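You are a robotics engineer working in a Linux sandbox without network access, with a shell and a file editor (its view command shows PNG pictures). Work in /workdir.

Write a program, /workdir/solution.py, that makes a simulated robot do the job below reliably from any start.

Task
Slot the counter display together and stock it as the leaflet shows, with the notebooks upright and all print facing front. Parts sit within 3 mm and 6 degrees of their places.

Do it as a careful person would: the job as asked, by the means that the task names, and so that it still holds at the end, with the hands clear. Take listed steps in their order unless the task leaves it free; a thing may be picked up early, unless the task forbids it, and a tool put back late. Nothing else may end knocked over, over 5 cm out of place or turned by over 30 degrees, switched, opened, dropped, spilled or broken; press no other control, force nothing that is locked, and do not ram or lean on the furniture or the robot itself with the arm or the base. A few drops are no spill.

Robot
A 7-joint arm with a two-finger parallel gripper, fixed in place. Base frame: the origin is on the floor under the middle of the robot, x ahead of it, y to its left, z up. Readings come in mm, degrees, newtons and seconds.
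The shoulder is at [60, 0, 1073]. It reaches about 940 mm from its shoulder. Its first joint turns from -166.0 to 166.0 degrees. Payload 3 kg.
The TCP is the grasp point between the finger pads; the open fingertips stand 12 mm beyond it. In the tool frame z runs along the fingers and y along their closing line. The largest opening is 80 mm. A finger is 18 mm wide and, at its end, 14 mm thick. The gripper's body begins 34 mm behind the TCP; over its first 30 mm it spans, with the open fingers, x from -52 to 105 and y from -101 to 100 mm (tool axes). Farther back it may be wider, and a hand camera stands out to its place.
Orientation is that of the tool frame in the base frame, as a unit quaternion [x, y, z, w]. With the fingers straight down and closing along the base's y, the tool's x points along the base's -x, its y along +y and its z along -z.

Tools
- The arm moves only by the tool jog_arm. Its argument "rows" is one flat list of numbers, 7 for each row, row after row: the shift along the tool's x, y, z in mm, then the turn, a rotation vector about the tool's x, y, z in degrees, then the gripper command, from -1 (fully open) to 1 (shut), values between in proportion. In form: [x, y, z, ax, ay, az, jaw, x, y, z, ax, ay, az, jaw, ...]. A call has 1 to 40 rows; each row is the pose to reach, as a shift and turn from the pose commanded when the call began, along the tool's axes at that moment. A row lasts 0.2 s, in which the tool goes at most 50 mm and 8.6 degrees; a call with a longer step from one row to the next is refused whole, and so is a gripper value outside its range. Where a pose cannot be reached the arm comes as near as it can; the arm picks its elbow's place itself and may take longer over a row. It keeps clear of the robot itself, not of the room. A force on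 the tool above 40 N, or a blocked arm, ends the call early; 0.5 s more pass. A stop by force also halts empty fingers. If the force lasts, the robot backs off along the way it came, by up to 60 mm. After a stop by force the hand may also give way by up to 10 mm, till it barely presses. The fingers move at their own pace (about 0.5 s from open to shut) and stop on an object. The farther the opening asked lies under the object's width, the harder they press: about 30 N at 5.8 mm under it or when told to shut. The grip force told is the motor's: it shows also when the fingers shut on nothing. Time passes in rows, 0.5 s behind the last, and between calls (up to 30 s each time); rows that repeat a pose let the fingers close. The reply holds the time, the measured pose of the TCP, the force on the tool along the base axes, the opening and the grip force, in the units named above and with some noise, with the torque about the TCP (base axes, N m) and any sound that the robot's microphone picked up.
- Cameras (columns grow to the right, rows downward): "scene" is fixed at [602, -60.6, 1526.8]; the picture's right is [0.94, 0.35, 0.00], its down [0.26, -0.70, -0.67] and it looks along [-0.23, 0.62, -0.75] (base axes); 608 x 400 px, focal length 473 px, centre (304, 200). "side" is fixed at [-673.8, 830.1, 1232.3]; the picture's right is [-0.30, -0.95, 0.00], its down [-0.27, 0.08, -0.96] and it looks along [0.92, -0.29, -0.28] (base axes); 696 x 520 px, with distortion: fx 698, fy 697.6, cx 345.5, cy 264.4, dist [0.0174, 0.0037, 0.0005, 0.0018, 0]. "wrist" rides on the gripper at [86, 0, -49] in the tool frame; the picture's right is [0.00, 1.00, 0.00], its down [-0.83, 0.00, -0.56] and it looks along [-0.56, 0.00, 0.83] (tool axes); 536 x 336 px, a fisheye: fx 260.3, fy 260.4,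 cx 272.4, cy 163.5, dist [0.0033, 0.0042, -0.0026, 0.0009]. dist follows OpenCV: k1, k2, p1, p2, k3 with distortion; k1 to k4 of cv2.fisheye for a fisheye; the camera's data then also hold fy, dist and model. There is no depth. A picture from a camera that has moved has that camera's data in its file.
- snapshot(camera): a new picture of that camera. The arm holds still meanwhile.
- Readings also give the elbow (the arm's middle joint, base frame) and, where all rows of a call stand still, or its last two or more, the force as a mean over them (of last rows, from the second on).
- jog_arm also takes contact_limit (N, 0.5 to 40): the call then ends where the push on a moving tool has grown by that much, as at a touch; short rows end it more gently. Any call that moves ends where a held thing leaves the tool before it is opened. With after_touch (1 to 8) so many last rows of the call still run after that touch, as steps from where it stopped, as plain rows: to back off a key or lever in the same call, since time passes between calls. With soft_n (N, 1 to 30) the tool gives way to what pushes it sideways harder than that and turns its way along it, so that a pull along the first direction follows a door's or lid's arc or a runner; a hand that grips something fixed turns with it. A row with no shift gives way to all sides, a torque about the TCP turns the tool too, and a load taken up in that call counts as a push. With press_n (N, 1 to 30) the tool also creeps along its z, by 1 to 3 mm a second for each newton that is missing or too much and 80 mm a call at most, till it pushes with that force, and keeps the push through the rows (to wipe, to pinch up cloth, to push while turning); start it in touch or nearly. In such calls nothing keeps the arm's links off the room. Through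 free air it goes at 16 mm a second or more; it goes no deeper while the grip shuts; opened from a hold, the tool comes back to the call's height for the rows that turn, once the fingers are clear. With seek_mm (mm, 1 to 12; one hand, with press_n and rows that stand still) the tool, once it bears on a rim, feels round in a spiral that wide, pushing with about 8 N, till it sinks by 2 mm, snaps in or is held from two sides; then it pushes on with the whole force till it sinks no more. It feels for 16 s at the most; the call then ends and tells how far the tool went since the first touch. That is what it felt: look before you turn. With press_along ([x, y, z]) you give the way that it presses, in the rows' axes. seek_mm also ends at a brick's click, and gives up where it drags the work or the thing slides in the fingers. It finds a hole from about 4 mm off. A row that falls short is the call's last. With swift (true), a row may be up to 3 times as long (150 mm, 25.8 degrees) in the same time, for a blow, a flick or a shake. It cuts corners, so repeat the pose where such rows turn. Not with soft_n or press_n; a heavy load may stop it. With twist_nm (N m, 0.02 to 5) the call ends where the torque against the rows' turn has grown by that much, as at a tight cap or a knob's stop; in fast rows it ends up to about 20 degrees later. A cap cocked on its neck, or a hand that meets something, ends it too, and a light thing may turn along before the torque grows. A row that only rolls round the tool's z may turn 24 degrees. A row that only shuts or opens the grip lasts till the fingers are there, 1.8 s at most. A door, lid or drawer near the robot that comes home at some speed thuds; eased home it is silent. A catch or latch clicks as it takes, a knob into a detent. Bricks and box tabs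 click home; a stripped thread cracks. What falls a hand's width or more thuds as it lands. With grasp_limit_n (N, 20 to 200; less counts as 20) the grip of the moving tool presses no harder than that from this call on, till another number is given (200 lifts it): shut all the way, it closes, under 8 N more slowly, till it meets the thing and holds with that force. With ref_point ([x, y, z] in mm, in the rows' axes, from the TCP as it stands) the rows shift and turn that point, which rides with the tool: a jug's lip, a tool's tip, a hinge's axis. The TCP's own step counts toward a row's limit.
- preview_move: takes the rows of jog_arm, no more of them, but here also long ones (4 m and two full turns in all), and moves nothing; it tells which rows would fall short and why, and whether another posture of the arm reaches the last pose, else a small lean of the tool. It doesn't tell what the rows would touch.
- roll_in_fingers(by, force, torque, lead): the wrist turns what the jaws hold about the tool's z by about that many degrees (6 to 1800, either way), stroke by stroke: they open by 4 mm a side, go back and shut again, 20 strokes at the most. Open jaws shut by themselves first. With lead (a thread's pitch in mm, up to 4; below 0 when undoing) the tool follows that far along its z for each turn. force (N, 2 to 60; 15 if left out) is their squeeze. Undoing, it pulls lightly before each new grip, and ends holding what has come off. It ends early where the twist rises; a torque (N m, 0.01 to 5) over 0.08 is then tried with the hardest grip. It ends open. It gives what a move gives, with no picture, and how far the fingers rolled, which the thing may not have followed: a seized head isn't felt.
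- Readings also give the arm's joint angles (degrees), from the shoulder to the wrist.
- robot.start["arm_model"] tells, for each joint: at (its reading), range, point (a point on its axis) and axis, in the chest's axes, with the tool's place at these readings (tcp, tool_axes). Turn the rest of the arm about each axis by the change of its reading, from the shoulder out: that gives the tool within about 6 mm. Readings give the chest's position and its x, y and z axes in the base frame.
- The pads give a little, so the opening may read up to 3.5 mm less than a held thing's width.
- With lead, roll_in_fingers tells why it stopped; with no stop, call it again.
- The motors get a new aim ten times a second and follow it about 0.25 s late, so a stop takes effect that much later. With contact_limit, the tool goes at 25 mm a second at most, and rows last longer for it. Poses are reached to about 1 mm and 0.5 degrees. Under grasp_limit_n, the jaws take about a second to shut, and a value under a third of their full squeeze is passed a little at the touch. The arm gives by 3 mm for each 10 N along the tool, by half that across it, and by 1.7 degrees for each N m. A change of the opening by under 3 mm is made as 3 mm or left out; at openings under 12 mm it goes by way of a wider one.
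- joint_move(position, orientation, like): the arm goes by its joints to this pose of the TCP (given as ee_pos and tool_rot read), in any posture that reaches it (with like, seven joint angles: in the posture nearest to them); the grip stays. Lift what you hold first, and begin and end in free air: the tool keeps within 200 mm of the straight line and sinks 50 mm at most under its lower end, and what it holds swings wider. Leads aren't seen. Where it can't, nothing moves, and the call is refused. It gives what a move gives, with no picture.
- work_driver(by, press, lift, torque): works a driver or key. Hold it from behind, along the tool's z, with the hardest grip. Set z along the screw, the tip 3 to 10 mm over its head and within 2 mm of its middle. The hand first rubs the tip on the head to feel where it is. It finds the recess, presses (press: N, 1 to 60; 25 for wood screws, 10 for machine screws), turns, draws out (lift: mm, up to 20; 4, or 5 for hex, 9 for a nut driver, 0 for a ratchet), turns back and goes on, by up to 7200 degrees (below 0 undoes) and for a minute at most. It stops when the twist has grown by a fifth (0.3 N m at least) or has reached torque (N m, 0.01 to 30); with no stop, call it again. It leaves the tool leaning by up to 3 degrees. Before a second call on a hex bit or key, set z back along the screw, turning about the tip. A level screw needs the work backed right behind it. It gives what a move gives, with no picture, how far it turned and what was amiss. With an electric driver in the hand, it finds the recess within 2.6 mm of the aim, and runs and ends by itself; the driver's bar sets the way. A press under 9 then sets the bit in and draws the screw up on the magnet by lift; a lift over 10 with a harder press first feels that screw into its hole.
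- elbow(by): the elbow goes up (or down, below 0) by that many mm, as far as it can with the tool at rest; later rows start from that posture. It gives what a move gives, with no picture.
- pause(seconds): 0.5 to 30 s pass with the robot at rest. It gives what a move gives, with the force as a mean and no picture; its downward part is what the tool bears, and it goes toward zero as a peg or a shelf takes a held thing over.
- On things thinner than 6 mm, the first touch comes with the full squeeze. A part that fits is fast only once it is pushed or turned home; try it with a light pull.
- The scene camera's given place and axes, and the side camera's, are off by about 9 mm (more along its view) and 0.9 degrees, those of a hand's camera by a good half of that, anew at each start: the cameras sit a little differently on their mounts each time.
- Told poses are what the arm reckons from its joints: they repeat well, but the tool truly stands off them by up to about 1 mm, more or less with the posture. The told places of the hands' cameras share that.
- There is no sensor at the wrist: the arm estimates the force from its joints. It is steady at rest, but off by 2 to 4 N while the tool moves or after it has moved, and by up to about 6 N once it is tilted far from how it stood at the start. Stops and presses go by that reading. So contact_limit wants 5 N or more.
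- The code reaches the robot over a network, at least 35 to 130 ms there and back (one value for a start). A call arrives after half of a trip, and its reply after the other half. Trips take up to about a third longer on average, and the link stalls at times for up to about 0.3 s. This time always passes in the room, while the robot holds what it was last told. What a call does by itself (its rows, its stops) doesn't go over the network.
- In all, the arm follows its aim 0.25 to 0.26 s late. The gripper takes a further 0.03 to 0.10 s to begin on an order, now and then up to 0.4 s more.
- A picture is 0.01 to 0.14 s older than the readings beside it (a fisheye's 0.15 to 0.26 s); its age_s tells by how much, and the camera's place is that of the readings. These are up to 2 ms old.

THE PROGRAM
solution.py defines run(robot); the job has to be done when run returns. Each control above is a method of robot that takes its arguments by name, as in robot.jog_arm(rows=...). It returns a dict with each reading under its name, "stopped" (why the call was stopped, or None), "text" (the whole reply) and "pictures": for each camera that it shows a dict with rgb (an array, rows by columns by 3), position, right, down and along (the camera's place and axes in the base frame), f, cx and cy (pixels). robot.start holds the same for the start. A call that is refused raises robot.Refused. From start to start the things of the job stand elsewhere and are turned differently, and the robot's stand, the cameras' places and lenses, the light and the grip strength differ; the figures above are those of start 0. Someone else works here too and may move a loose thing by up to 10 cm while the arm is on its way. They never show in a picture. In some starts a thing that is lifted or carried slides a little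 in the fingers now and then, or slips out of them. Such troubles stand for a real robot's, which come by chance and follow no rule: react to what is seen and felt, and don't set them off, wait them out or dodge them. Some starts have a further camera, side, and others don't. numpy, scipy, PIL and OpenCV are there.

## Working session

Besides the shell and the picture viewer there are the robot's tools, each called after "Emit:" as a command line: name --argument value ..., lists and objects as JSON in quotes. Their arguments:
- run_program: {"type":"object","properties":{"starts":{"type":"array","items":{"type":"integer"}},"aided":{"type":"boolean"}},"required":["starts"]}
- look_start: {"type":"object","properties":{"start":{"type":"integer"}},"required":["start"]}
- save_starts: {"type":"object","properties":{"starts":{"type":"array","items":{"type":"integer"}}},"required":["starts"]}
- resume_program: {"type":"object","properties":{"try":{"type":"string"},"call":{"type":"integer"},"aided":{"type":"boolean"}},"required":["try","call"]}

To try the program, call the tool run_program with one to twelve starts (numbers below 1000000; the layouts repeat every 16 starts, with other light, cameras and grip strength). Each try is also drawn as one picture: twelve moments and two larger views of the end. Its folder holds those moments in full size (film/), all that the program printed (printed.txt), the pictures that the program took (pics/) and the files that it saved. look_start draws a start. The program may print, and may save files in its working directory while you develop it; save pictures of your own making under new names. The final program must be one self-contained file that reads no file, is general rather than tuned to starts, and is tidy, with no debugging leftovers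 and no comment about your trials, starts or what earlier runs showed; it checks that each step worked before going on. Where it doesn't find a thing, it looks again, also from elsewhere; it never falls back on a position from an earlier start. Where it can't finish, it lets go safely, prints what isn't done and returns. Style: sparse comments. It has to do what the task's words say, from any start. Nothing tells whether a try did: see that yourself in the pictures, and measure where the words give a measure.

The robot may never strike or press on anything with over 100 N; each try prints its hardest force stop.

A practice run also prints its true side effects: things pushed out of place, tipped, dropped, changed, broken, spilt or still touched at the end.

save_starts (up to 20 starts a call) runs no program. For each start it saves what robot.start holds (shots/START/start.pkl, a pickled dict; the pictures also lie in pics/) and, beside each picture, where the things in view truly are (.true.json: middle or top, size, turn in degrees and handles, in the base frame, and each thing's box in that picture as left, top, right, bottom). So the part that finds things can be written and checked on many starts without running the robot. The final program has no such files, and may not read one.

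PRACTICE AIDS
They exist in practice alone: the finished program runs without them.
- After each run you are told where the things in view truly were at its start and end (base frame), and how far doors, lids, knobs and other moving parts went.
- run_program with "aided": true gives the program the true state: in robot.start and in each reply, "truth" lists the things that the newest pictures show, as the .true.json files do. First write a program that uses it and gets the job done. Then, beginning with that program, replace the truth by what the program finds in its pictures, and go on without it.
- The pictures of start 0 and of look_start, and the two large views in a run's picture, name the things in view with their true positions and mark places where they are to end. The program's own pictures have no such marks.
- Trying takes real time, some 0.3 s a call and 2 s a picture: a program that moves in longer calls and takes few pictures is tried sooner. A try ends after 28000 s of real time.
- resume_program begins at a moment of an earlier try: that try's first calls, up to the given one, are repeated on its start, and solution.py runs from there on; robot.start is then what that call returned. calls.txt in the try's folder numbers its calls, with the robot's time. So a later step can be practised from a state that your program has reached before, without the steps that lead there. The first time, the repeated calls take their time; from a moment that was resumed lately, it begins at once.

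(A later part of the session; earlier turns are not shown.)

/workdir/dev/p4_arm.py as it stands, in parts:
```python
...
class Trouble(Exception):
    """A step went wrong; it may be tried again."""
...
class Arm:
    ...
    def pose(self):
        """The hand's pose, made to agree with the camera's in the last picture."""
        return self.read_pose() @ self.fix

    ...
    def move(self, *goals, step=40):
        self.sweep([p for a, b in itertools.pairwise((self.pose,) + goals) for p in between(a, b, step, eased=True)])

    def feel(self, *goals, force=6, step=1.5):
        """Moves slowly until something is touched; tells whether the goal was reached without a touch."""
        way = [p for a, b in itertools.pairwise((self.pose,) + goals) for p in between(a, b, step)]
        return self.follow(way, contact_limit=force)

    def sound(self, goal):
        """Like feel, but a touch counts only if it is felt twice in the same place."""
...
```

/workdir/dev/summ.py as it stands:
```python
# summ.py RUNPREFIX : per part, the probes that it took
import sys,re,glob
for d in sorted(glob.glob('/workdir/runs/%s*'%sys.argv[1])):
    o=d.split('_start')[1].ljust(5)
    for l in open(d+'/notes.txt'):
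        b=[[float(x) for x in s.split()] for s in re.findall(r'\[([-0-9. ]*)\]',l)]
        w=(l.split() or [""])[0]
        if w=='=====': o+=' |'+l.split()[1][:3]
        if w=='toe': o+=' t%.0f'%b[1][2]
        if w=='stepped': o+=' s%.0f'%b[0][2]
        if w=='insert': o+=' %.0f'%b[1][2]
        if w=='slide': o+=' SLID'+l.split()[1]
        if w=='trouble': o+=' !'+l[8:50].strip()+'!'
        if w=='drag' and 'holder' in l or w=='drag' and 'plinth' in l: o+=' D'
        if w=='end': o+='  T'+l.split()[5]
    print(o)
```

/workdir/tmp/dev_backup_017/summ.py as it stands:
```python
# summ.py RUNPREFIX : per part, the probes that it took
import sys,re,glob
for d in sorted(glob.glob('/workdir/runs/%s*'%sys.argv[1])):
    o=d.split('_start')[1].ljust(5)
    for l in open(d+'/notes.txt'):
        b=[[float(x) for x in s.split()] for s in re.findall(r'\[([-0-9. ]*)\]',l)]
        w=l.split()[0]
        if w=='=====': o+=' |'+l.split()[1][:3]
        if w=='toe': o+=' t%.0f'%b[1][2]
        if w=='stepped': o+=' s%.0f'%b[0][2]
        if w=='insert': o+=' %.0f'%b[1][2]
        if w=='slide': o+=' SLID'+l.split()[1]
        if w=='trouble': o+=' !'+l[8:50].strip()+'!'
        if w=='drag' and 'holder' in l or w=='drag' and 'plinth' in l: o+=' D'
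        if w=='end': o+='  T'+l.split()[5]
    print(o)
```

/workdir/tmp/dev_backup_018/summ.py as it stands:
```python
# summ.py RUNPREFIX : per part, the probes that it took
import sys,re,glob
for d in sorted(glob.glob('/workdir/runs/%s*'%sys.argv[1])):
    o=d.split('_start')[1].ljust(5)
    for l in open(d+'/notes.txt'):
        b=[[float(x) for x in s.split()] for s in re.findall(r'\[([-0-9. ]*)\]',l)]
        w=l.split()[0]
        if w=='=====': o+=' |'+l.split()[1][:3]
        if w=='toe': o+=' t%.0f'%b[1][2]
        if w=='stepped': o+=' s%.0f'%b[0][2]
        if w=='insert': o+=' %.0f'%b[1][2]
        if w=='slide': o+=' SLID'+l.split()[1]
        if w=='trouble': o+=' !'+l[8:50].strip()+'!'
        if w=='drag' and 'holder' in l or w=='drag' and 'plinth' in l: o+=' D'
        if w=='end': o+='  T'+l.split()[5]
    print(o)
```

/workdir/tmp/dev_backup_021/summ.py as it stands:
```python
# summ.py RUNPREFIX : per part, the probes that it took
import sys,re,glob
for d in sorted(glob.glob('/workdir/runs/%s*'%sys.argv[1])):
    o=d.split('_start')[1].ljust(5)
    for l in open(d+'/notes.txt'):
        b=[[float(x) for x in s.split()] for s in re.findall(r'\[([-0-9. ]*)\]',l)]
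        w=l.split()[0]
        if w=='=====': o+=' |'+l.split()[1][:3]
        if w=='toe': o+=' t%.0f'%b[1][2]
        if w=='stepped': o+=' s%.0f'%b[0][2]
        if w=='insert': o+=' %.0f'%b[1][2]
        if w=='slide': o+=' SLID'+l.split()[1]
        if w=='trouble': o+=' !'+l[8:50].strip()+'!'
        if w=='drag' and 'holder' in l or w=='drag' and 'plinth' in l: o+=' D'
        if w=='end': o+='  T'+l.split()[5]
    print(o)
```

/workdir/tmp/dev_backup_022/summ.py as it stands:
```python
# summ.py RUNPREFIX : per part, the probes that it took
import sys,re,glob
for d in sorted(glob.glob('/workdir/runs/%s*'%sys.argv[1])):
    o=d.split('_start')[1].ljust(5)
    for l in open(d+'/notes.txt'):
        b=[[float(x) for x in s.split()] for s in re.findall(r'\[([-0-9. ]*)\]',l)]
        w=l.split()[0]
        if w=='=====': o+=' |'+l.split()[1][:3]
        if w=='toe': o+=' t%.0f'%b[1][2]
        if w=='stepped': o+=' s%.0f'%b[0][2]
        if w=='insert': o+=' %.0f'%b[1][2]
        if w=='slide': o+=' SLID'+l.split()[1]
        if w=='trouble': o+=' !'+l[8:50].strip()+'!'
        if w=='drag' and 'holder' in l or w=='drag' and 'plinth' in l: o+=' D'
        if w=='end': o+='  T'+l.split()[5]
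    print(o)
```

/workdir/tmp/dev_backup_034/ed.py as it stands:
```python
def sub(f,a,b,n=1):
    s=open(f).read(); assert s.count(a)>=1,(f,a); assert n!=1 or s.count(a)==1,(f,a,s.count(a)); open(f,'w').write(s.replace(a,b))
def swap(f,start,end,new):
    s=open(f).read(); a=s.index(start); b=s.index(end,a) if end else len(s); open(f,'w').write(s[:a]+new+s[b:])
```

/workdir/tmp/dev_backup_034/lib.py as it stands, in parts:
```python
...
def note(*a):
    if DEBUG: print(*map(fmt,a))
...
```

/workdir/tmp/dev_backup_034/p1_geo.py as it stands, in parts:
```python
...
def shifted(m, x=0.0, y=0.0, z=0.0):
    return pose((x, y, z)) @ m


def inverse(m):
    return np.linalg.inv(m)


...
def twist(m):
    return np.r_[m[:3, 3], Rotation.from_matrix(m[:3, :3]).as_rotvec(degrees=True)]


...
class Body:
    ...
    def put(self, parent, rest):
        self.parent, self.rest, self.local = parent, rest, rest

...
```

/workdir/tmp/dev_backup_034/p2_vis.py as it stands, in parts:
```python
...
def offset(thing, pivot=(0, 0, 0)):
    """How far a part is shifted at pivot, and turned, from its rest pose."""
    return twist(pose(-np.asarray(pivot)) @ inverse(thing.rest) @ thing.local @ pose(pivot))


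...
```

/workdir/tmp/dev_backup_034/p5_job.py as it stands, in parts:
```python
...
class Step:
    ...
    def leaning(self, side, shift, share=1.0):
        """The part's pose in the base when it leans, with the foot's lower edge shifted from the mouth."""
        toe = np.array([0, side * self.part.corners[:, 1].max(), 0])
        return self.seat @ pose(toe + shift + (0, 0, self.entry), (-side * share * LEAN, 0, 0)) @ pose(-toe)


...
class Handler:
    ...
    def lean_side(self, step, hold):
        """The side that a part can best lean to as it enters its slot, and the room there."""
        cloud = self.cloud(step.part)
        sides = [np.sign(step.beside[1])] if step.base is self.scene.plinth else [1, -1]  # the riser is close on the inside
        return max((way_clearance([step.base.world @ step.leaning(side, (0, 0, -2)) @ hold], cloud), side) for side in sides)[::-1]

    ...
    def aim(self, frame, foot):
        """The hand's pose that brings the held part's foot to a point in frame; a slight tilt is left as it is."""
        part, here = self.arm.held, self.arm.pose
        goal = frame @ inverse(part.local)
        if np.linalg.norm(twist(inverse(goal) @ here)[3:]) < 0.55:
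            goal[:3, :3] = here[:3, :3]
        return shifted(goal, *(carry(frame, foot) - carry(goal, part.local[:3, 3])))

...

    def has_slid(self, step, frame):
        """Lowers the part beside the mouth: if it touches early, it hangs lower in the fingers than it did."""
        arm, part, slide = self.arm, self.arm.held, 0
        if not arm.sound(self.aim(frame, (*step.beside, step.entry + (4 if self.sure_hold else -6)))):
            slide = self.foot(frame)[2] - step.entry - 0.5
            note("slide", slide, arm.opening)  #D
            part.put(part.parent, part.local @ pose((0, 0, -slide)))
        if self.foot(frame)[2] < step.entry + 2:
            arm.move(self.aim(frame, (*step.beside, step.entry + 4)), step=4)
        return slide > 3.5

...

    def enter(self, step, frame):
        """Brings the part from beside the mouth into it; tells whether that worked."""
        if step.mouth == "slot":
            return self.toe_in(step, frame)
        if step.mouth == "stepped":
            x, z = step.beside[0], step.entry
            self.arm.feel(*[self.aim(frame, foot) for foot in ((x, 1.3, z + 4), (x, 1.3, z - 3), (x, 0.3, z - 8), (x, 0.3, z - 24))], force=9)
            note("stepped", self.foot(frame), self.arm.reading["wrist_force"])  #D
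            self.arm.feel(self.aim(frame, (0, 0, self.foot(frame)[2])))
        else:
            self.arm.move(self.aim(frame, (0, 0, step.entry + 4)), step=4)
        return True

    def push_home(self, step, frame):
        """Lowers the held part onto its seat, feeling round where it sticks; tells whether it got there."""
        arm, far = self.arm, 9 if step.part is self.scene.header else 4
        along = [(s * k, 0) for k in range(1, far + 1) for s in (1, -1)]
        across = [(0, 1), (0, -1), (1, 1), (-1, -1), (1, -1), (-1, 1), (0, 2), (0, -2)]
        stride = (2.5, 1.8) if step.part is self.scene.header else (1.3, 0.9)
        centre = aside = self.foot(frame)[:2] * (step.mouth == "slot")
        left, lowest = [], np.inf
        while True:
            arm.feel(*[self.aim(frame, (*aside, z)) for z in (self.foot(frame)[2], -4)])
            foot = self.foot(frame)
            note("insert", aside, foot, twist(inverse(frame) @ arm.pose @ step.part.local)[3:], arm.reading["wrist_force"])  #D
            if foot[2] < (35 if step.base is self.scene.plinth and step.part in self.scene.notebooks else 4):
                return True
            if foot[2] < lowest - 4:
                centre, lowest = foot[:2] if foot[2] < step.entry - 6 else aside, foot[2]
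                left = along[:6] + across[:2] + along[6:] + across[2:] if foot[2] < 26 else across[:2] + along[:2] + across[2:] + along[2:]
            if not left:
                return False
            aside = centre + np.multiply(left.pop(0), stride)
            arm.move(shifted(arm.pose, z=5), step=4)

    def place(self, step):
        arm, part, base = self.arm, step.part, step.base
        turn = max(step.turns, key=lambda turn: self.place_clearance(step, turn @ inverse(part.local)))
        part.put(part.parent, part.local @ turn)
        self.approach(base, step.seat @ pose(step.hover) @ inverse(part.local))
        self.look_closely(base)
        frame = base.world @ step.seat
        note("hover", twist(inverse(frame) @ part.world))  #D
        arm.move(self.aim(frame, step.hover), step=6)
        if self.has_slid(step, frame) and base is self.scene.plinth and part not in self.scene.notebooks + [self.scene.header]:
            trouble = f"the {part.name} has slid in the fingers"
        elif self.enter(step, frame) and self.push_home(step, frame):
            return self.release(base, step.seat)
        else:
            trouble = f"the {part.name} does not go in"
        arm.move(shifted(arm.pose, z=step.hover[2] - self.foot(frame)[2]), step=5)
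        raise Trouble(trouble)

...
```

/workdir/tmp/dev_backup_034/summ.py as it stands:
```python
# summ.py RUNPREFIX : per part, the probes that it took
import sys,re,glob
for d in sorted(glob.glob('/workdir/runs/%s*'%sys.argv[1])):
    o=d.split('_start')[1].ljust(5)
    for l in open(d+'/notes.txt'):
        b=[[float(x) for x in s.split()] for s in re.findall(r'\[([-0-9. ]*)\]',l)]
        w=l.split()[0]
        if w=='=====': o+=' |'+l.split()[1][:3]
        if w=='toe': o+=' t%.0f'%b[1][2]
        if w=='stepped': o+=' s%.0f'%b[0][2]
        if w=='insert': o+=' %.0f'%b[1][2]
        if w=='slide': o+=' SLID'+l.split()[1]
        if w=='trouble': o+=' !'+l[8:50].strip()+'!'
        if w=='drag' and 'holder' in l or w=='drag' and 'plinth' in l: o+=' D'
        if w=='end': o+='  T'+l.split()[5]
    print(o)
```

```bash
cd /workdir/dev; python summ.py 034; grep -n -A60 "===== header" ../runs/034_start101/notes.txt | grep -v "^.*look\|track" | cut -c1-200 | head -70
```

```text
100   |sid t7 0 |sid t5 1 |low s35 0 |med s61 0 |tal D !moved? plinth! 2 |div -0 |gre -0 |red 0 |blu 0 |bla 0 |hea 15 15 1  T731.70
101   |sid t7 0 |sid t5 1 |low s35 -0 |med s60 1 |tal 1 |div -0 |gre 0 |red 1 |blu 0 |bla -0 |hea D 14 14 14 14 14 14 14 14 14 14 14 14 14 14 14 14 14 14 14 14 14 14 14 14 13 14 14 !the header does not go in! |hea 32 32 32 32 -0 1  T973.90
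102   |sid D t7 1 |sid t14 t7 0 |low s34 0 |med s60 0 |tal 1 |div 16 16 16 16 16 15 16 16 16 -1 |gre -0 |red 0 |blu -0 |bla -0 |hea D 1 D  T813.90
103   |sid t6 1 |sid t5 0 |low s34 1 |med s60 0 |tal D 1 |div 1 |gre -1 |red -0 |blu -0 |bla -0 |hea 14 14 14 15 14 14 14 0 D  T791.00
104   |sid t6 0 |sid t6 1 |low s34 -0 |med s60 0 |tal D 2 |div 16 16 0 |gre 1 |red -0 |blu -1 |bla -1 |hea D 1 D  T814.20
105   |sid t7 1 |sid t5 1 |low !the low cross board has slipped out of the! |low !the low cross board has slipped out of the! |low !the low cross board is not where it was! |low !the low cross board is not where it was! |low SLID1.00 s35 -1 |med !the medium cross board has slipped out of! |med SLID0.73 s60 -1 |tal D 2 |div SLID19.05 !the divider has slid in the fingers! |div t16 t16 t15 t15 t15 t15 t14 !the divider does not go in! |div t9 -1 0 |gre -1 |red 0 |blu -1 |bla -1 |hea 15 15 15 15 15 15 15 14 15 15 15 15 15 15 15 15 16 15 15 15 15 15 15 15 15 15 15 !the header does not go in! |hea 32 0 1  T1896.40
106   |sid t7 0 |sid t6 0 |low s34 0 |med s59 0 |tal D !moved? plinth! 1 |div 0 |gre 0 |red 0 |blu -0 |bla 0 |hea 0 D  T778.90
107   |sid D t7 0 |sid t6 0 |low s35 0 |med s60 0 |tal 0 |div 1 |gre 0 |red D 0 |blu 1 |bla 0 |hea D 1 D  T810.80
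108   |sid t4 1 |sid D t7 1 |low s34 0 |med s59 -0 |tal D !moved? plinth! 20 20 2 |div 1 |gre -0 |red -0 |blu -0 |bla 0 |hea 1 D  T893.70
109   |sid t10 t14 t13 t5 -0 |sid t7 1 |low s34 -0 |med s61 0 |tal D 1 |div 1 |gre 0 |red 0 |blu -0 |bla 0 |hea D 1 D  T876.40
110   |sid t7 -0 |sid t14 t14 t11 t15 t14 t15 t14 !the side board does not go in! |sid t8 0 t14 t5 0 |low s35 21 0 |med s61 1 |tal D !moved? plinth! 20 21 0 |div 16 -0 |gre 0 |red 0 |blu -0 |bla 0 |hea 1 D  T954.60
111   |sid t6 -0 |sid SLID18.69 !the side board has slid in the fingers! |sid t18 t19 t19 t19 t19 t19 t19 !the side board does not go in! |sid t20 t20 t20 t20 t18 t20 t19 !the side board does not go in! |sid t19 t19 t19 t19 t19 t19 t19 !the side board does not go in! |sid t18 t18 t18 t18 t18 t18 t18 !the side board does not go in! |sid t18 t18 t17 t18 t15 t18 t17 !the side board does not go in! |sid t17 t18 t18 t18 t9 2 t6 0 |low s35 -1 |med s59 -0 |tal 1 |div -1 |gre -0 |red -1 |blu -0 |bla -0 |hea D 1 D  T1236.10
281:===== header 636.80
282-choose header -99 5
283-choose header 13.88 0
284-choose header 13.88 0
285-drag board holder [-3.93 -24.69] [0.00 -90.00 23.00 180.00 -0.00 0.00] 10.00
286-travel 335.00 2 2
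288-TRUTH 59 low cross board off [0.90 -1.00 0.00] tilt 1; tall cross board off [0.90 -0.20 0.00] tilt 0; divider off [-0.90 -1.10 0.50] tilt 0; black notebook off [1.00 -1.80 3.70] tilt 0
290-way 2 67.76
293-drag True [0.40 -0.60 -0.90] 20.90
294-choose header 13.89 0
295-travel 335.00 2 2
298-way 2 52.49
301-part [-0.15 0.09 0.22 1.01 -0.14 0.19]
302-taken [-1.11 0.97 0.65 0.17 0.22 -0.02] 41.30 [76.30 43.30 6.80 70.40 -5.00 65.50 -87.90]
303-travel 421.86 2 2
306-way 2 16.00
308-TRUTH 64 black notebook off [1.30 -0.10 0.50] tilt 0
310-hover [0.18 9.74 56.78 -0.00 0.12 -0.18]
311-stop stopped in row 7: the force on the tool changed by as much as was asked; the commanded pose now lies on the row's line, as far along as the tool got [453.30 437.80 978.70] [-1.00 0.10 0.60]
312-insert [-0.00 0.00] [-0.17 -0.67 13.78] [-0.00 0.12 -0.18] [-1.00 0.10 0.60]
313-stop stopped in row 9: the force on the tool changed by as much as was asked; the commanded pose now lies on the row's line, as far along as the tool got [452.60 435.10 978.70] [-1.00 -0.60 -0.50]
314-insert [2.50 0.00] [2.35 0.51 13.78] [-0.00 0.12 -0.18] [-1.00 -0.60 -0.50]
315-stop stopped in row 10: the force on the tool changed by as much as was asked; the commanded pose now lies on the row's line, as far along as the tool got [454.60 439.10 978.70] [1.50 -2.40 0.60]
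316-insert [-2.50 0.00] [-2.00 -0.49 13.78] [-0.00 0.12 -0.18] [1.50 -2.40 0.60]
317-stop stopped in row 12: the force on the tool changed by as much as was asked; the commanded pose now lies on the row's line, as far along as the tool got [450.70 433.50 978.60] [-0.10 -1.50 0.20]
318-insert [5.00 0.00] [4.80 0.06 13.68] [-0.00 0.12 -0.18] [-0.10 -1.50 0.20]
319-stop stopped in row 14: the force on the tool changed by as much as was asked; the commanded pose now lies on the row's line, as far along as the tool got [456.40 441.20 978.90] [1.10 -1.30 -0.30]
320-insert [-5.00 0.00] [-4.77 -0.44 13.98] [-0.00 0.12 -0.18] [1.10 -1.30 -0.30]
321-stop stopped in row 15: the force on the tool changed by as much as was asked; the commanded pose now lies on the row's line, as far along as the tool got [448.90 431.80 978.70] [0.30 -0.70 0.10]
322-insert [7.50 0.00] [7.26 -0.24 13.78] [-0.00 0.12 -0.18] [0.30 -0.70 0.10]
323-stop stopped in row 17: the force on the tool changed by as much as was asked; the commanded pose now lies on the row's line, as far along as the tool got [458.60 442.30 978.80] [0.40 0.10 -0.20]
324-insert [-7.50 0.00] [-7.02 0.55 13.88] [-0.00 0.12 -0.18] [0.40 0.10 -0.20]
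325-stop stopped in row 13: the force on the tool changed by as much as was asked; the commanded pose now lies on the row's line, as far along as the tool got [454.90 435.10 978.70] [0.70 -1.70 0.30]
326-insert [0.00 1.80] [0.89 2.28 13.78] [-0.00 0.12 -0.18] [0.70 -1.70 0.30]
327-stop stopped in row 11: the force on the tool changed by as much as was asked; the commanded pose now lies on the row's line, as far along as the tool got [451.90 438.40 978.90] [0.80 -3.90 -0.40]
328-insert [0.00 -1.80] [0.26 -2.13 13.98] [-0.00 0.12 -0.18] [0.80 -3.90 -0.40]
329-stop stopped in row 15: the force on the tool changed by as much as was asked; the commanded pose now lies on the row's line, as far along as the tool got [447.60 429.30 978.70] [1.80 -3.00 -0.90]
330-insert [10.00 0.00] [10.01 0.35 13.78] [-0.00 0.12 -0.18] [1.80 -3.00 -0.90]
331-stop stopped in row 20: the force on the tool changed by as much as was asked; the commanded pose now lies on the row's line, as far along as the tool got [459.80 445.00 978.60] [2.00 -0.70 0.80]
332-insert [-10.00 0.00] [-9.86 -0.24 13.68] [-0.00 0.12 -0.18] [2.00 -0.70 0.80]
333-stop stopped in row 22: the force on the tool changed by as much as was asked; the commanded pose now lies on the row's line, as far along as the tool got [445.70 427.80 978.60] [0.70 0.00 2.00]
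334-insert [12.50 0.00] [12.38 -0.16 13.68] [-0.00 0.12 -0.18] [0.70 0.00 2.00]
335-stop stopped in row 24: the force on the tool changed by as much as was asked; the commanded pose now lies on the row's line, as far along as the tool got [461.70 446.20 978.60] [1.00 -1.90 -0.20]
336-insert [-12.50 0.00] [-12.00 0.46 13.68] [-0.00 0.12 -0.18] [1.00 -1.90 -0.20]
337-stop stopped in row 25: the force on the tool changed by as much as was asked; the commanded pose now lies on the row's line, as far along as the tool got [443.50 426.40 978.60] [-0.40 -1.00 -1.10
338-insert [15.00 0.00] [14.86 -0.97 13.68] [-0.00 0.12 -0.18] [-0.40 -1.00 -1.10]
339-stop stopped in row 26: the force on the tool changed by as much as was asked; the commanded pose now lies on the row's line, as far along as the tool got [462.70 449.10 978.50] [0.40 -1.50 -0.70]
340-insert [-15.00 0.00] [-14.87 -0.62 13.58] [-0.00 0.12 -0.18] [0.40 -1.50 -0.70]
341-stop stopped in row 29: the force on the tool changed by as much as was asked; the commanded pose now lies on the row's line, as far along as the tool got [442.60 423.90 978.70] [-0.30 -1.50 -0.70
--
366:===== header 856.90
367-travel 421.86 2 2
371-way 2 16.00
374-hover [-0.90 11.26 73.86 0.20 -0.11 0.49]
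375-stop stopped in row 8: the force on the tool changed by as much as was asked; the commanded pose now lies on the row's line, as far along as the tool got [180.90 746.30 996.50] [1.40 -0.80 -0.10]
376-insert [-0.00 -0.00] [0.88 0.27 31.66] [0.18 0.12 0.37] [1.40 -0.80 -0.10]
377-stop stopped in row 9: the force on the tool changed by as much as was asked; the commanded pose now lies on the row's line, as far along as the tool got [180.90 748.20 996.50] [-0.10 -1.20 0.60]
378-insert [0.00 1.80] [0.59 2.14 31.66] [0.18 0.12 0.37] [-0.10 -1.20 0.60]
379-stop stopped in row 11: the force on the tool changed by as much as was asked; the commanded pose now lies on the row's line, as far along as the tool got [179.90 744.50 996.50] [1.70 -0.40 0.90]
380-insert [0.00 -1.80] [0.18 -1.67 31.66] [0.18 0.12 0.37] [1.70 -0.40 0.90]
381-stop stopped in row 10: the force on the tool changed by as much as was asked; the commanded pose now lies on the row's line, as far along as the tool got [182.40 746.40 996.50] [1.90 -1.70 0.90]
382-insert [2.50 0.00] [2.35 0.60 31.66] [0.18 0.12 0.37] [1.90 -1.70 0.90]
383-insert [-2.50 0.00] [-2.59 -0.35 -0.44] [0.17 0.24 0.37] [2.60 -2.20 2.00]
390-expected 0.74 [-1.35 -1.48 0.68 -0.17 0.06 0.36]
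391-plan ready board holder [-0.00 -0.00 1.00]
392-choose header 14.60 0
393-travel 335.00 2 2
396-way 2 53.32
399-part [-0.10 -0.95 0.64 -0.09 -0.03 0.22]
400-taken [-0.40 1.73 0.37 0.47 0.07 -0.20] 40.90 [69.70 45.50 17.40 67.90 -13.30 68.10 -84.30]
```

```bash
cd /workdir/dev; sed -n '/===== side/,/===== low/p' ../runs/034_start111/notes.txt | grep -v "^look\|^track\|^way\|^travel" | cut -c1-170 | head -150
```

```text
===== side board 30.60
choose side board 9.95 0
part [-0.23 0.03 0.04 -0.16 -0.05 -0.01]
taken [-0.27 0.05 0.91 -0.17 -0.17 -0.15] 36.80 [32.00 14.60 11.90 141.10 -7.80 25.00 -72.30]
TRUTH 9 side board off [-2.70 -0.40 -0.00] tilt 1
hover [0.79 5.11 56.10 -0.21 0.02 -0.13]
toe [0 0] [-0.63 1.23 5.71] [1.90 0.90 -0.50]
stop stopped in row 9: the force on the tool changed by as much as was asked; the commanded pose now lies on the row's line, as far along as the tool got [413.10 587.20 8
insert [-0.63 1.23] [-0.69 1.57 -0.15] [0.37 0.41 0.28] [0.40 0.40 1.00]
TRUTH 11 plinth off [-1.90 -2.00 -0.00] tilt 0
seated [-0.61 0.18 0.04 -0.14 0.09 0.02] 0.91
===== side board 97.30
choose side board 10.31 0
part [0.09 -0.02 -0.01 -0.18 0.03 -0.02]
taken [-0.35 0.01 -0.21 -0.07 -0.10 0.20] 37.10 [22.90 13.40 7.50 143.20 -4.70 23.70 -88.80]
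hover [-0.02 -5.29 56.09 0.10 0.05 0.03]
stop stopped in row 19: the force on the tool changed by as much as was asked; the commanded pose now lies on the row's line, as far along as the tool got [273.70 467.10 
stop stopped in row 4: the force on the tool changed by as much as was asked; the commanded pose now lies on the row's line, as far along as the tool got [273.20 467.20 8
slide 18.69 4.00
trouble the side board has slid in the fingers
===== side board 135.50
hover [0.36 -6.15 57.71 -0.03 -0.07 -0.31]
stop stopped in row 14: the force on the tool changed by as much as was asked; the commanded pose now lies on the row's line, as far along as the tool got [451.40 233.10 
toe [0 0] [0.26 0.42 17.80] [-0.90 1.60 -0.40]
stop stopped in row 8: the force on the tool changed by as much as was asked; the commanded pose now lies on the row's line, as far along as the tool got [446.30 228.30 8
stop stopped in row 9: the force on the tool changed by as much as was asked; the commanded pose now lies on the row's line, as far along as the tool got [451.20 231.60 8
toe [1.20 0] [1.54 1.91 18.54] [-2.00 0.30 2.90]
stop stopped in row 9: the force on the tool changed by as much as was asked; the commanded pose now lies on the row's line, as far along as the tool got [445.30 230.80 8
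stop stopped in row 10: the force on the tool changed by as much as was asked; the commanded pose now lies on the row's line, as far along as the tool got [450.40 234.50 
toe [-1.20 0] [-1.14 2.44 18.97] [-1.50 1.30 0.20]
stop stopped in row 6: the force on the tool changed by as much as was asked; the commanded pose now lies on the row's line, as far along as the tool got [446.50 230.00 8
stop stopped in row 11: the force on the tool changed by as much as was asked; the commanded pose now lies on the row's line, as far along as the tool got [452.50 234.10 
toe [0 1] [0.19 2.93 19.23] [-0.90 -0.20 -0.70]
stop stopped in row 7: the force on the tool changed by as much as was asked; the commanded pose now lies on the row's line, as far along as the tool got [445.10 229.60 8
stop stopped in row 9: the force on the tool changed by as much as was asked; the commanded pose now lies on the row's line, as far along as the tool got [450.10 232.50 8
toe [0 -1] [-0.31 1.44 19.17] [-2.10 0.20 5.50]
stop stopped in row 7: the force on the tool changed by as much as was asked; the commanded pose now lies on the row's line, as far along as the tool got [447.40 228.20 8
stop stopped in row 13: the force on the tool changed by as much as was asked; the commanded pose now lies on the row's line, as far along as the tool got [454.60 232.40 
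toe [2.40 0.50] [2.72 2.54 19.17] [-0.20 0.70 -1.40]
stop stopped in row 6: the force on the tool changed by as much as was asked; the commanded pose now lies on the row's line, as far along as the tool got [444.40 231.60 8
stop stopped in row 11: the force on the tool changed by as much as was asked; the commanded pose now lies on the row's line, as far along as the tool got [450.50 235.70 
toe [-2.40 -0.50] [-2.16 1.93 19.10] [-1.70 0.50 -0.20]
trouble the side board does not go in
===== side board 209.00
TRUTH 18 side board off [-2.80 -0.50 -3.20] tilt 0
TRUTH 19 divider off [-2.30 1.60 -0.40] tilt 0; green notebook off [-4.40 1.90 -0.40] tilt 0; blue notebook off [-2.30 2.00 -0.70] tilt 0; black notebook off [-4.40 3.30 
hover [1.33 -7.08 58.24 -0.04 0.01 -0.03]
stop stopped in row 7: the force on the tool changed by as much as was asked; the commanded pose now lies on the row's line, as far along as the tool got [446.30 230.00 8
stop stopped in row 11: the force on the tool changed by as much as was asked; the commanded pose now lies on the row's line, as far along as the tool got [452.40 234.40 
toe [0 0] [-0.31 2.29 19.66] [-1.80 0.50 -1.60]
stop stopped in row 6: the force on the tool changed by as much as was asked; the commanded pose now lies on the row's line, as far along as the tool got [447.70 229.30 8
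stop stopped in row 8: the force on the tool changed by as much as was asked; the commanded pose now lies on the row's line, as far along as the tool got [451.60 231.30 8
toe [1.20 0] [1.81 1.84 19.75] [-1.20 0.00 0.90]
stop stopped in row 6: the force on the tool changed by as much as was asked; the commanded pose now lies on the row's line, as far along as the tool got [445.60 232.10 8
stop stopped in row 11: the force on the tool changed by as much as was asked; the commanded pose now lies on the row's line, as far along as the tool got [451.50 235.50 
toe [-1.20 0] [-1.59 1.02 19.50] [-1.40 0.30 -0.40]
stop stopped in row 6: the force on the tool changed by as much as was asked; the commanded pose now lies on the row's line, as far along as the tool got [447.40 230.60 8
stop stopped in row 11: the force on the tool changed by as much as was asked; the commanded pose now lies on the row's line, as far along as the tool got [453.50 234.80 
toe [0 1] [0.00 2.99 19.70] [0.50 1.30 -1.20]
stop stopped in row 7: the force on the tool changed by as much as was asked; the commanded pose now lies on the row's line, as far along as the tool got [445.50 230.10 8
stop stopped in row 9: the force on the tool changed by as much as was asked; the commanded pose now lies on the row's line, as far along as the tool got [449.90 232.50 8
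toe [0 -1] [-0.32 -0.01 18.00] [-0.80 1.70 0.00]
stop stopped in row 6: the force on the tool changed by as much as was asked; the commanded pose now lies on the row's line, as far along as the tool got [447.80 228.80 8
stop stopped in row 11: the force on the tool changed by as much as was asked; the commanded pose now lies on the row's line, as far along as the tool got [454.10 232.60 
toe [2.40 0.50] [1.93 2.62 19.76] [-0.70 0.30 0.00]
stop stopped in row 7: the force on the tool changed by as much as was asked; the commanded pose now lies on the row's line, as far along as the tool got [445.10 231.70 8
stop stopped in row 9: the force on the tool changed by as much as was asked; the commanded pose now lies on the row's line, as far along as the tool got [449.40 234.40 8
toe [-2.40 -0.50] [-1.96 1.23 19.48] [-1.90 -0.20 3.20]
trouble the side board does not go in
===== side board 277.10
TRUTH 20 green notebook off [-1.20 -0.40 -0.50] tilt 0; black notebook off [-1.40 0.80 -0.50] tilt 0
hover [1.94 -5.61 57.96 -0.07 -0.10 0.02]
stop stopped in row 6: the force on the tool changed by as much as was asked; the commanded pose now lies on the row's line, as far along as the tool got [446.40 231.60 8
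stop stopped in row 11: the force on the tool changed by as much as was asked; the commanded pose now lies on the row's line, as far along as the tool got [452.20 235.90 
toe [0 0] [-0.43 2.49 19.47] [1.00 1.70 -0.80]
stop stopped in row 5: the force on the tool changed by as much as was asked; the commanded pose now lies on the row's line, as far along as the tool got [446.90 230.90 8
stop stopped in row 11: the force on the tool changed by as much as was asked; the commanded pose now lies on the row's line, as far along as the tool got [453.20 234.30 
toe [1.20 0] [1.69 2.11 19.41] [-1.20 0.70 1.10]
stop stopped in row 7: the force on the tool changed by as much as was asked; the commanded pose now lies on the row's line, as far along as the tool got [445.60 233.10 8
stop stopped in row 11: the force on the tool changed by as much as was asked; the commanded pose now lies on the row's line, as far along as the tool got [452.30 236.20 
toe [-1.20 0] [-0.28 1.74 19.02] [-1.00 -1.00 0.80]
stop stopped in row 6: the force on the tool changed by as much as was asked; the commanded pose now lies on the row's line, as far along as the tool got [446.80 232.10 8
stop stopped in row 10: the force on the tool changed by as much as was asked; the commanded pose now lies on the row's line, as far along as the tool got [451.30 234.90 
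toe [0 1] [-0.27 1.58 19.04] [-1.30 -0.90 3.10]
stop stopped in row 8: the force on the tool changed by as much as was asked; the commanded pose now lies on the row's line, as far along as the tool got [445.40 230.30 8
stop stopped in row 9: the force on the tool changed by as much as was asked; the commanded pose now lies on the row's line, as far along as the tool got [451.00 234.30 8
toe [0 -1] [0.32 1.36 18.97] [0.00 0.70 -1.30]
stop stopped in row 7: the force on the tool changed by as much as was asked; the commanded pose now lies on the row's line, as far along as the tool got [447.60 229.90 8
stop stopped in row 11: the force on the tool changed by as much as was asked; the commanded pose now lies on the row's line, as far along as the tool got [454.20 234.20 
toe [2.40 0.50] [2.32 2.40 19.04] [-0.50 1.40 0.40]
stop stopped in row 7: the force on the tool changed by as much as was asked; the commanded pose now lies on the row's line, as far along as the tool got [444.50 233.70 8
stop stopped in row 11: the force on the tool changed by as much as was asked; the commanded pose now lies on the row's line, as far along as the tool got [451.00 237.40 
toe [-2.40 -0.50] [-2.08 1.03 18.68] [-0.20 -0.40 0.70]
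trouble the side board does not go in
===== side board 346.60
TRUTH 23 red notebook off [-0.50 1.00 -0.70] tilt 0
hover [-0.50 -6.78 57.33 -0.29 -0.06 0.22]
stop stopped in row 7: the force on the tool changed by as much as was asked; the commanded pose now lies on the row's line, as far along as the tool got [447.50 229.60 8
stop stopped in row 9: the force on the tool changed by as much as was asked; the commanded pose now lies on the row's line, as far along as the tool got [451.20 232.80 8
toe [0 0] [-0.32 0.94 18.45] [-2.70 1.10 2.50]
stop stopped in row 8: the force on the tool changed by as much as was asked; the commanded pose now lies on the row's line, as far along as the tool got [448.00 229.50 8
stop stopped in row 10: the force on the tool changed by as much as was asked; the commanded pose now lies on the row's line, as far along as the tool got [452.70 232.40 
toe [1.20 0] [0.95 1.59 18.48] [-0.40 0.10 3.30]
stop stopped in row 8: the force on the tool changed by as much as was asked; the commanded pose now lies on the row's line, as far along as the tool got [446.30 230.80 8
stop stopped in row 10: the force on the tool changed by as much as was asked; the commanded pose now lies on the row's line, as far along as the tool got [450.90 234.10 
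toe [-1.20 0] [-1.52 1.45 18.45] [-0.30 0.80 4.90]
stop stopped in row 8: the force on the tool changed by as much as was asked; the commanded pose now lies on the row's line, as far along as the tool got [448.20 230.60 8
stop stopped in row 9: the force on the tool changed by as much as was asked; the commanded pose now lies on the row's line, as far along as the tool got [453.90 234.20 8
toe [0 1] [0.09 3.08 18.31] [-0.90 0.20 3.40]
stop stopped in row 8: the force on the tool changed by as much as was asked; the commanded pose now lies on the row's line, as far along as the tool got [446.40 229.60 8
stop stopped in row 10: the force on the tool changed by as much as was asked; the commanded pose now lies on the row's line, as far along as the tool got [451.10 232.90 
toe [0 -1] [-0.22 0.57 18.28] [-1.40 1.10 4.10]
stop stopped in row 8: the force on the tool changed by as much as was asked; the commanded pose now lies on the row's line, as far along as the tool got [449.10 228.60 8
stop stopped in row 12: the force on the tool changed by as much as was asked; the commanded pose now lies on the row's line, as far along as the tool got [455.50 233.10 
toe [2.40 0.50] [2.13 2.50 18.22] [-0.50 -1.30 1.00]
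stop stopped in row 9: the force on the tool changed by as much as was asked; the commanded pose now lies on the row's line, as far along as the tool got [445.30 231.90 8
stop stopped in row 12: the force on the tool changed by as much as was asked; the commanded pose now lies on the row's line, as far along as the tool got [451.70 236.30 
toe [-2.40 -0.50] [-2.79 1.22 18.24] [-2.10 -0.30 0.60]
trouble the side board does not go in
===== side board 416.80
TRUTH 24 side board off [-5.10 -0.60 -1.90] tilt 0
hover [-0.72 -5.97 57.88 0.12 -0.02 -0.14]
stop stopped in row 7: the force on the tool changed by as much as was asked; the commanded pose now lies on the row's line, as far along as the tool got [447.90 229.60 8
stop stopped in row 10: the force on the tool changed by as much as was asked; the commanded pose now lies on the row's line, as far along as the tool got [452.70 232.80 
toe [0 0] [0.43 1.64 18.09] [-2.10 0.70 3.30]
stop stopped in row 8: the force on the tool changed by as much as was asked; the commanded pose now lies on the row's line, as far along as the tool got [447.90 228.70 8
stop stopped in row 9: the force on the tool changed by as much as was asked; the commanded pose now lies on the row's line, as far along as the tool got [453.00 231.70 8
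toe [1.20 0] [1.51 1.29 18.09] [-1.40 0.60 1.90]
stop stopped in row 9: the force on the tool changed by as much as was asked; the commanded pose now lies on the row's line, as far along as the tool got [445.80 230.50 8
stop stopped in row 10: the force on the tool changed by as much as was asked; the commanded pose now lies on the row's line, as far along as the tool got [451.20 233.70 
toe [-1.20 0] [-1.13 0.91 17.49] [0.60 0.70 2.10]
stop stopped in row 9: the force on the tool changed by as much as was asked; the commanded pose now lies on the row's line, as far along as the tool got [448.50 230.20 8
stop stopped in row 10: the force on the tool changed by as much as was asked; the commanded pose now lies on the row's line, as far along as the tool got [454.30 233.70 
toe [0 1] [0.41 3.62 17.92] [-2.10 0.20 5.20]
stop stopped in row 8: the force on the tool changed by as much as was asked; the commanded pose now lies on the row's line, as far along as the tool got [446.80 228.80 8
stop stopped in row 11: the force on the tool changed by as much as was asked; the commanded pose now lies on the row's line, as far along as the tool got [452.30 232.40 
toe [0 -1] [0.86 0.06 15.13] [-0.10 1.80 1.70]
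stop stopped in row 8: the force on the tool changed by as much as was asked; the commanded pose now lies on the row's line, as far along as the tool got [449.10 228.00 8
stop stopped in row 13: the force on the tool changed by as much as was asked; the commanded pose now lies on the row's line, as far along as the tool got [456.20 232.90 
toe [2.40 0.50] [2.73 1.98 17.81] [-0.50 -0.30 -1.00]
stop stopped in row 11: the force on the tool changed by as much as was asked; the commanded pose now lies on the row's line, as far along as the tool got [444.60 231.70 
stop stopped in row 11: the force on the tool changed by as much as was asked; the commanded pose now lies on the row's line, as far along as the tool got [450.80 235.40 
toe [-2.40 -0.50] [-2.16 1.08 17.39] [-2.50 -0.70 4.60]
trouble the side board does not go in
===== side board 489.00
hover [0.55 -6.94 57.69 -0.30 -0.20 -0.09]
stop stopped in row 8: the force on the tool changed by as much as was asked; the commanded pose now lies on the row's line, as far along as the tool got [449.40 231.60 8
toe [0 0] [-0.03 0.33 17.12] [-2.20 -0.20 0.00]
stop stopped in row 12: the force on the tool changed by as much as was asked; the commanded pose now lies on the row's line, as far along as the tool got [452.40 232.10 
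toe [1.20 0] [1.05 0.89 17.79] [-0.80 0.30 0.10]
```

```bash
cd /workdir/dev; cat > /tmp/e1.py <<'EOF'
from ed import *
f='p5_job.py'
swap(f,'    def has_slid(self, step, frame):','    def enter(self, step, frame):','''    def correct_hold(self, step, frame):
        """Takes it that the held part rests beside the mouth; gives how far it has slid down in the fingers."""
        part, slide = self.arm.held, self.foot(frame)[2] - step.entry - 0.5
        note("slide", slide, self.arm.opening)  #D
        part.put(part.parent, part.local @ pose((0, 0, -slide)))
        return slide

    def has_slid(self, step, frame):
        """Lowers the part beside the mouth: if it touches early, it hangs lower in the fingers than it did."""
        touched = not self.arm.sound(self.aim(frame, (*step.beside, step.entry + (4 if self.sure_hold else -6))))
        slide = self.correct_hold(step, frame) if touched else 0
        if self.foot(frame)[2] < step.entry + 2:
            self.arm.move(self.aim(frame, (*step.beside, step.entry + 4)), step=4)
        return slide > 3.5

    def toe_in(self, step, frame):
        """Sets the foot's edge into a plain slot with the part leaning, slides it to the wall and rights it."""
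        arm, part, half = self.arm, step.part, step.part.corners[:, 1].max()
        side = self.lean_side(step, inverse(part.local))[0]
        for x, y in ((0, 0), (1.2, 0), (-1.2, 0), (0, 1), (0, -1), (2.4, 0.5), (-2.4, -0.5), (2.4, -0.8), (-2.4, 0.8)):
            first, *rest = (step.base.world @ step.leaning(side, (x, y + side * across, z), share) @ inverse(part.local)
                            for across, z, share in ((-half, 4, 1), (-half, -2, 1), (2, -3, 1), (2, -5, 0), (0, -7, 0)))
            arm.move(first, step=8)
            arm.feel(*rest[:2], force=10, step=1)
            arm.feel(*rest[2:], force=8, step=2.5)
            note("toe", (x, y), self.foot(frame), arm.reading["wrist_force"])  #D
            if self.foot(frame)[2] < step.entry - 4.5:
                return True
            if self.foot(frame)[2] > step.entry + 1.8:
                self.correct_hold(step, frame)
            arm.move(shifted(arm.pose, z=7), step=4)
        return False

''')
swap(f,'    def push_home(self, step, frame):','    def place(self, step):','''    def probes(self, part, height):
        """The offsets at which to try again when a part sticks so high above its seat."""
        if part is self.scene.header:
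            grid = [(3 * i + 1.5 * (j % 2), 2.2 * j) for j in range(-2, 3) for i in range(-8, 9) if abs(i) < 4 or j == 0]
            return sorted(grid, key=lambda offset: np.hypot(offset[0], 1.5 * offset[1]))[1:]
        along = [(1.3 * s * k, 0) for k in range(1, 7) for s in (1, -1)]
        across = [(1.3 * i, 0.9 * j) for i, j in ((0, 1), (0, -1), (1, 1), (-1, -1), (1, -1), (-1, 1), (0, 2), (0, -2))]
        return along[:6] + across[:2] + along[6:] + across[2:] if height < 26 else across[:2] + along[:2] + across[2:] + along[2:]

    def push_home(self, step, frame):
        """Lowers the held part onto its seat, feeling round where it sticks; tells whether it got there."""
        arm, left, lowest = self.arm, [], np.inf
        centre = aside = self.foot(frame)[:2] * (step.mouth == "slot")
        while True:
            arm.feel(*[self.aim(frame, (*aside, z)) for z in (self.foot(frame)[2], -4)])
            foot = self.foot(frame)
            note("insert", aside, foot, twist(inverse(frame) @ arm.pose @ step.part.local)[3:], arm.reading["wrist_force"])  #D
            if foot[2] < (35 if step.base is self.scene.plinth and step.part in self.scene.notebooks else 4):
                return True
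            if foot[2] < lowest - 4:
                centre, lowest = foot[:2] if foot[2] < step.entry - 6 else aside, foot[2]
                left = self.probes(step.part, lowest)
            if not left:
                return False
            aside = centre + left.pop(0)
            arm.move(shifted(arm.pose, z=5), step=4)

''')
sub(f,'''        arm.move(shifted(arm.pose, z=step.hover[2] - self.foot(frame)[2]), step=5)
        raise Trouble(trouble)''','''        self.sure_hold = False
        arm.move(shifted(arm.pose, z=step.hover[2] - self.foot(frame)[2]), step=5)
        raise Trouble(trouble)''')
EOF
cat ed.py; PYTHONPATH=. python /tmp/e1.py; sed -n '/def correct_hold/,/def release/p' p5_job.py | grep -n "def "; cat layouts.txt | cut -c1-200
```

```text
def sub(f,a,b,n=1):
    s=open(f).read(); assert s.count(a)>=1,(f,a); assert n!=1 or s.count(a)==1,(f,a,s.count(a)); open(f,'w').write(s.replace(a,b))
def swap(f,start,end,new):
    s=open(f).read(); a=s.index(start); b=s.index(end,a) if end else len(s); open(f,'w').write(s[:a]+new+s[b:])
1:    def correct_hold(self, step, frame):
8:    def has_slid(self, step, frame):
16:    def toe_in(self, step, frame):
34:    def enter(self, step, frame):
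47:    def probes(self, part, height):
56:    def push_home(self, step, frame):
74:    def place(self, step):
93:    def release(self, base, seat):
X_LAYOUTS = {0: [444, 518, 591, 333, 304, 705], 1: [445, 382, 602, 190, 194, 632], 2: [665, 170, 646, -126, 701, 427], 3: [556, 526, 723, 299, 314, 723], 4: [351, 519, 613, 314, 150, 719], 5: [433, 45


def x_layout(sc):
    here = np.ravel([b.local[:2, 3] for b in sc.bases[:3]])
    return min(X_LAYOUTS, key=lambda k: np.linalg.norm(here - X_LAYOUTS[k]))
```

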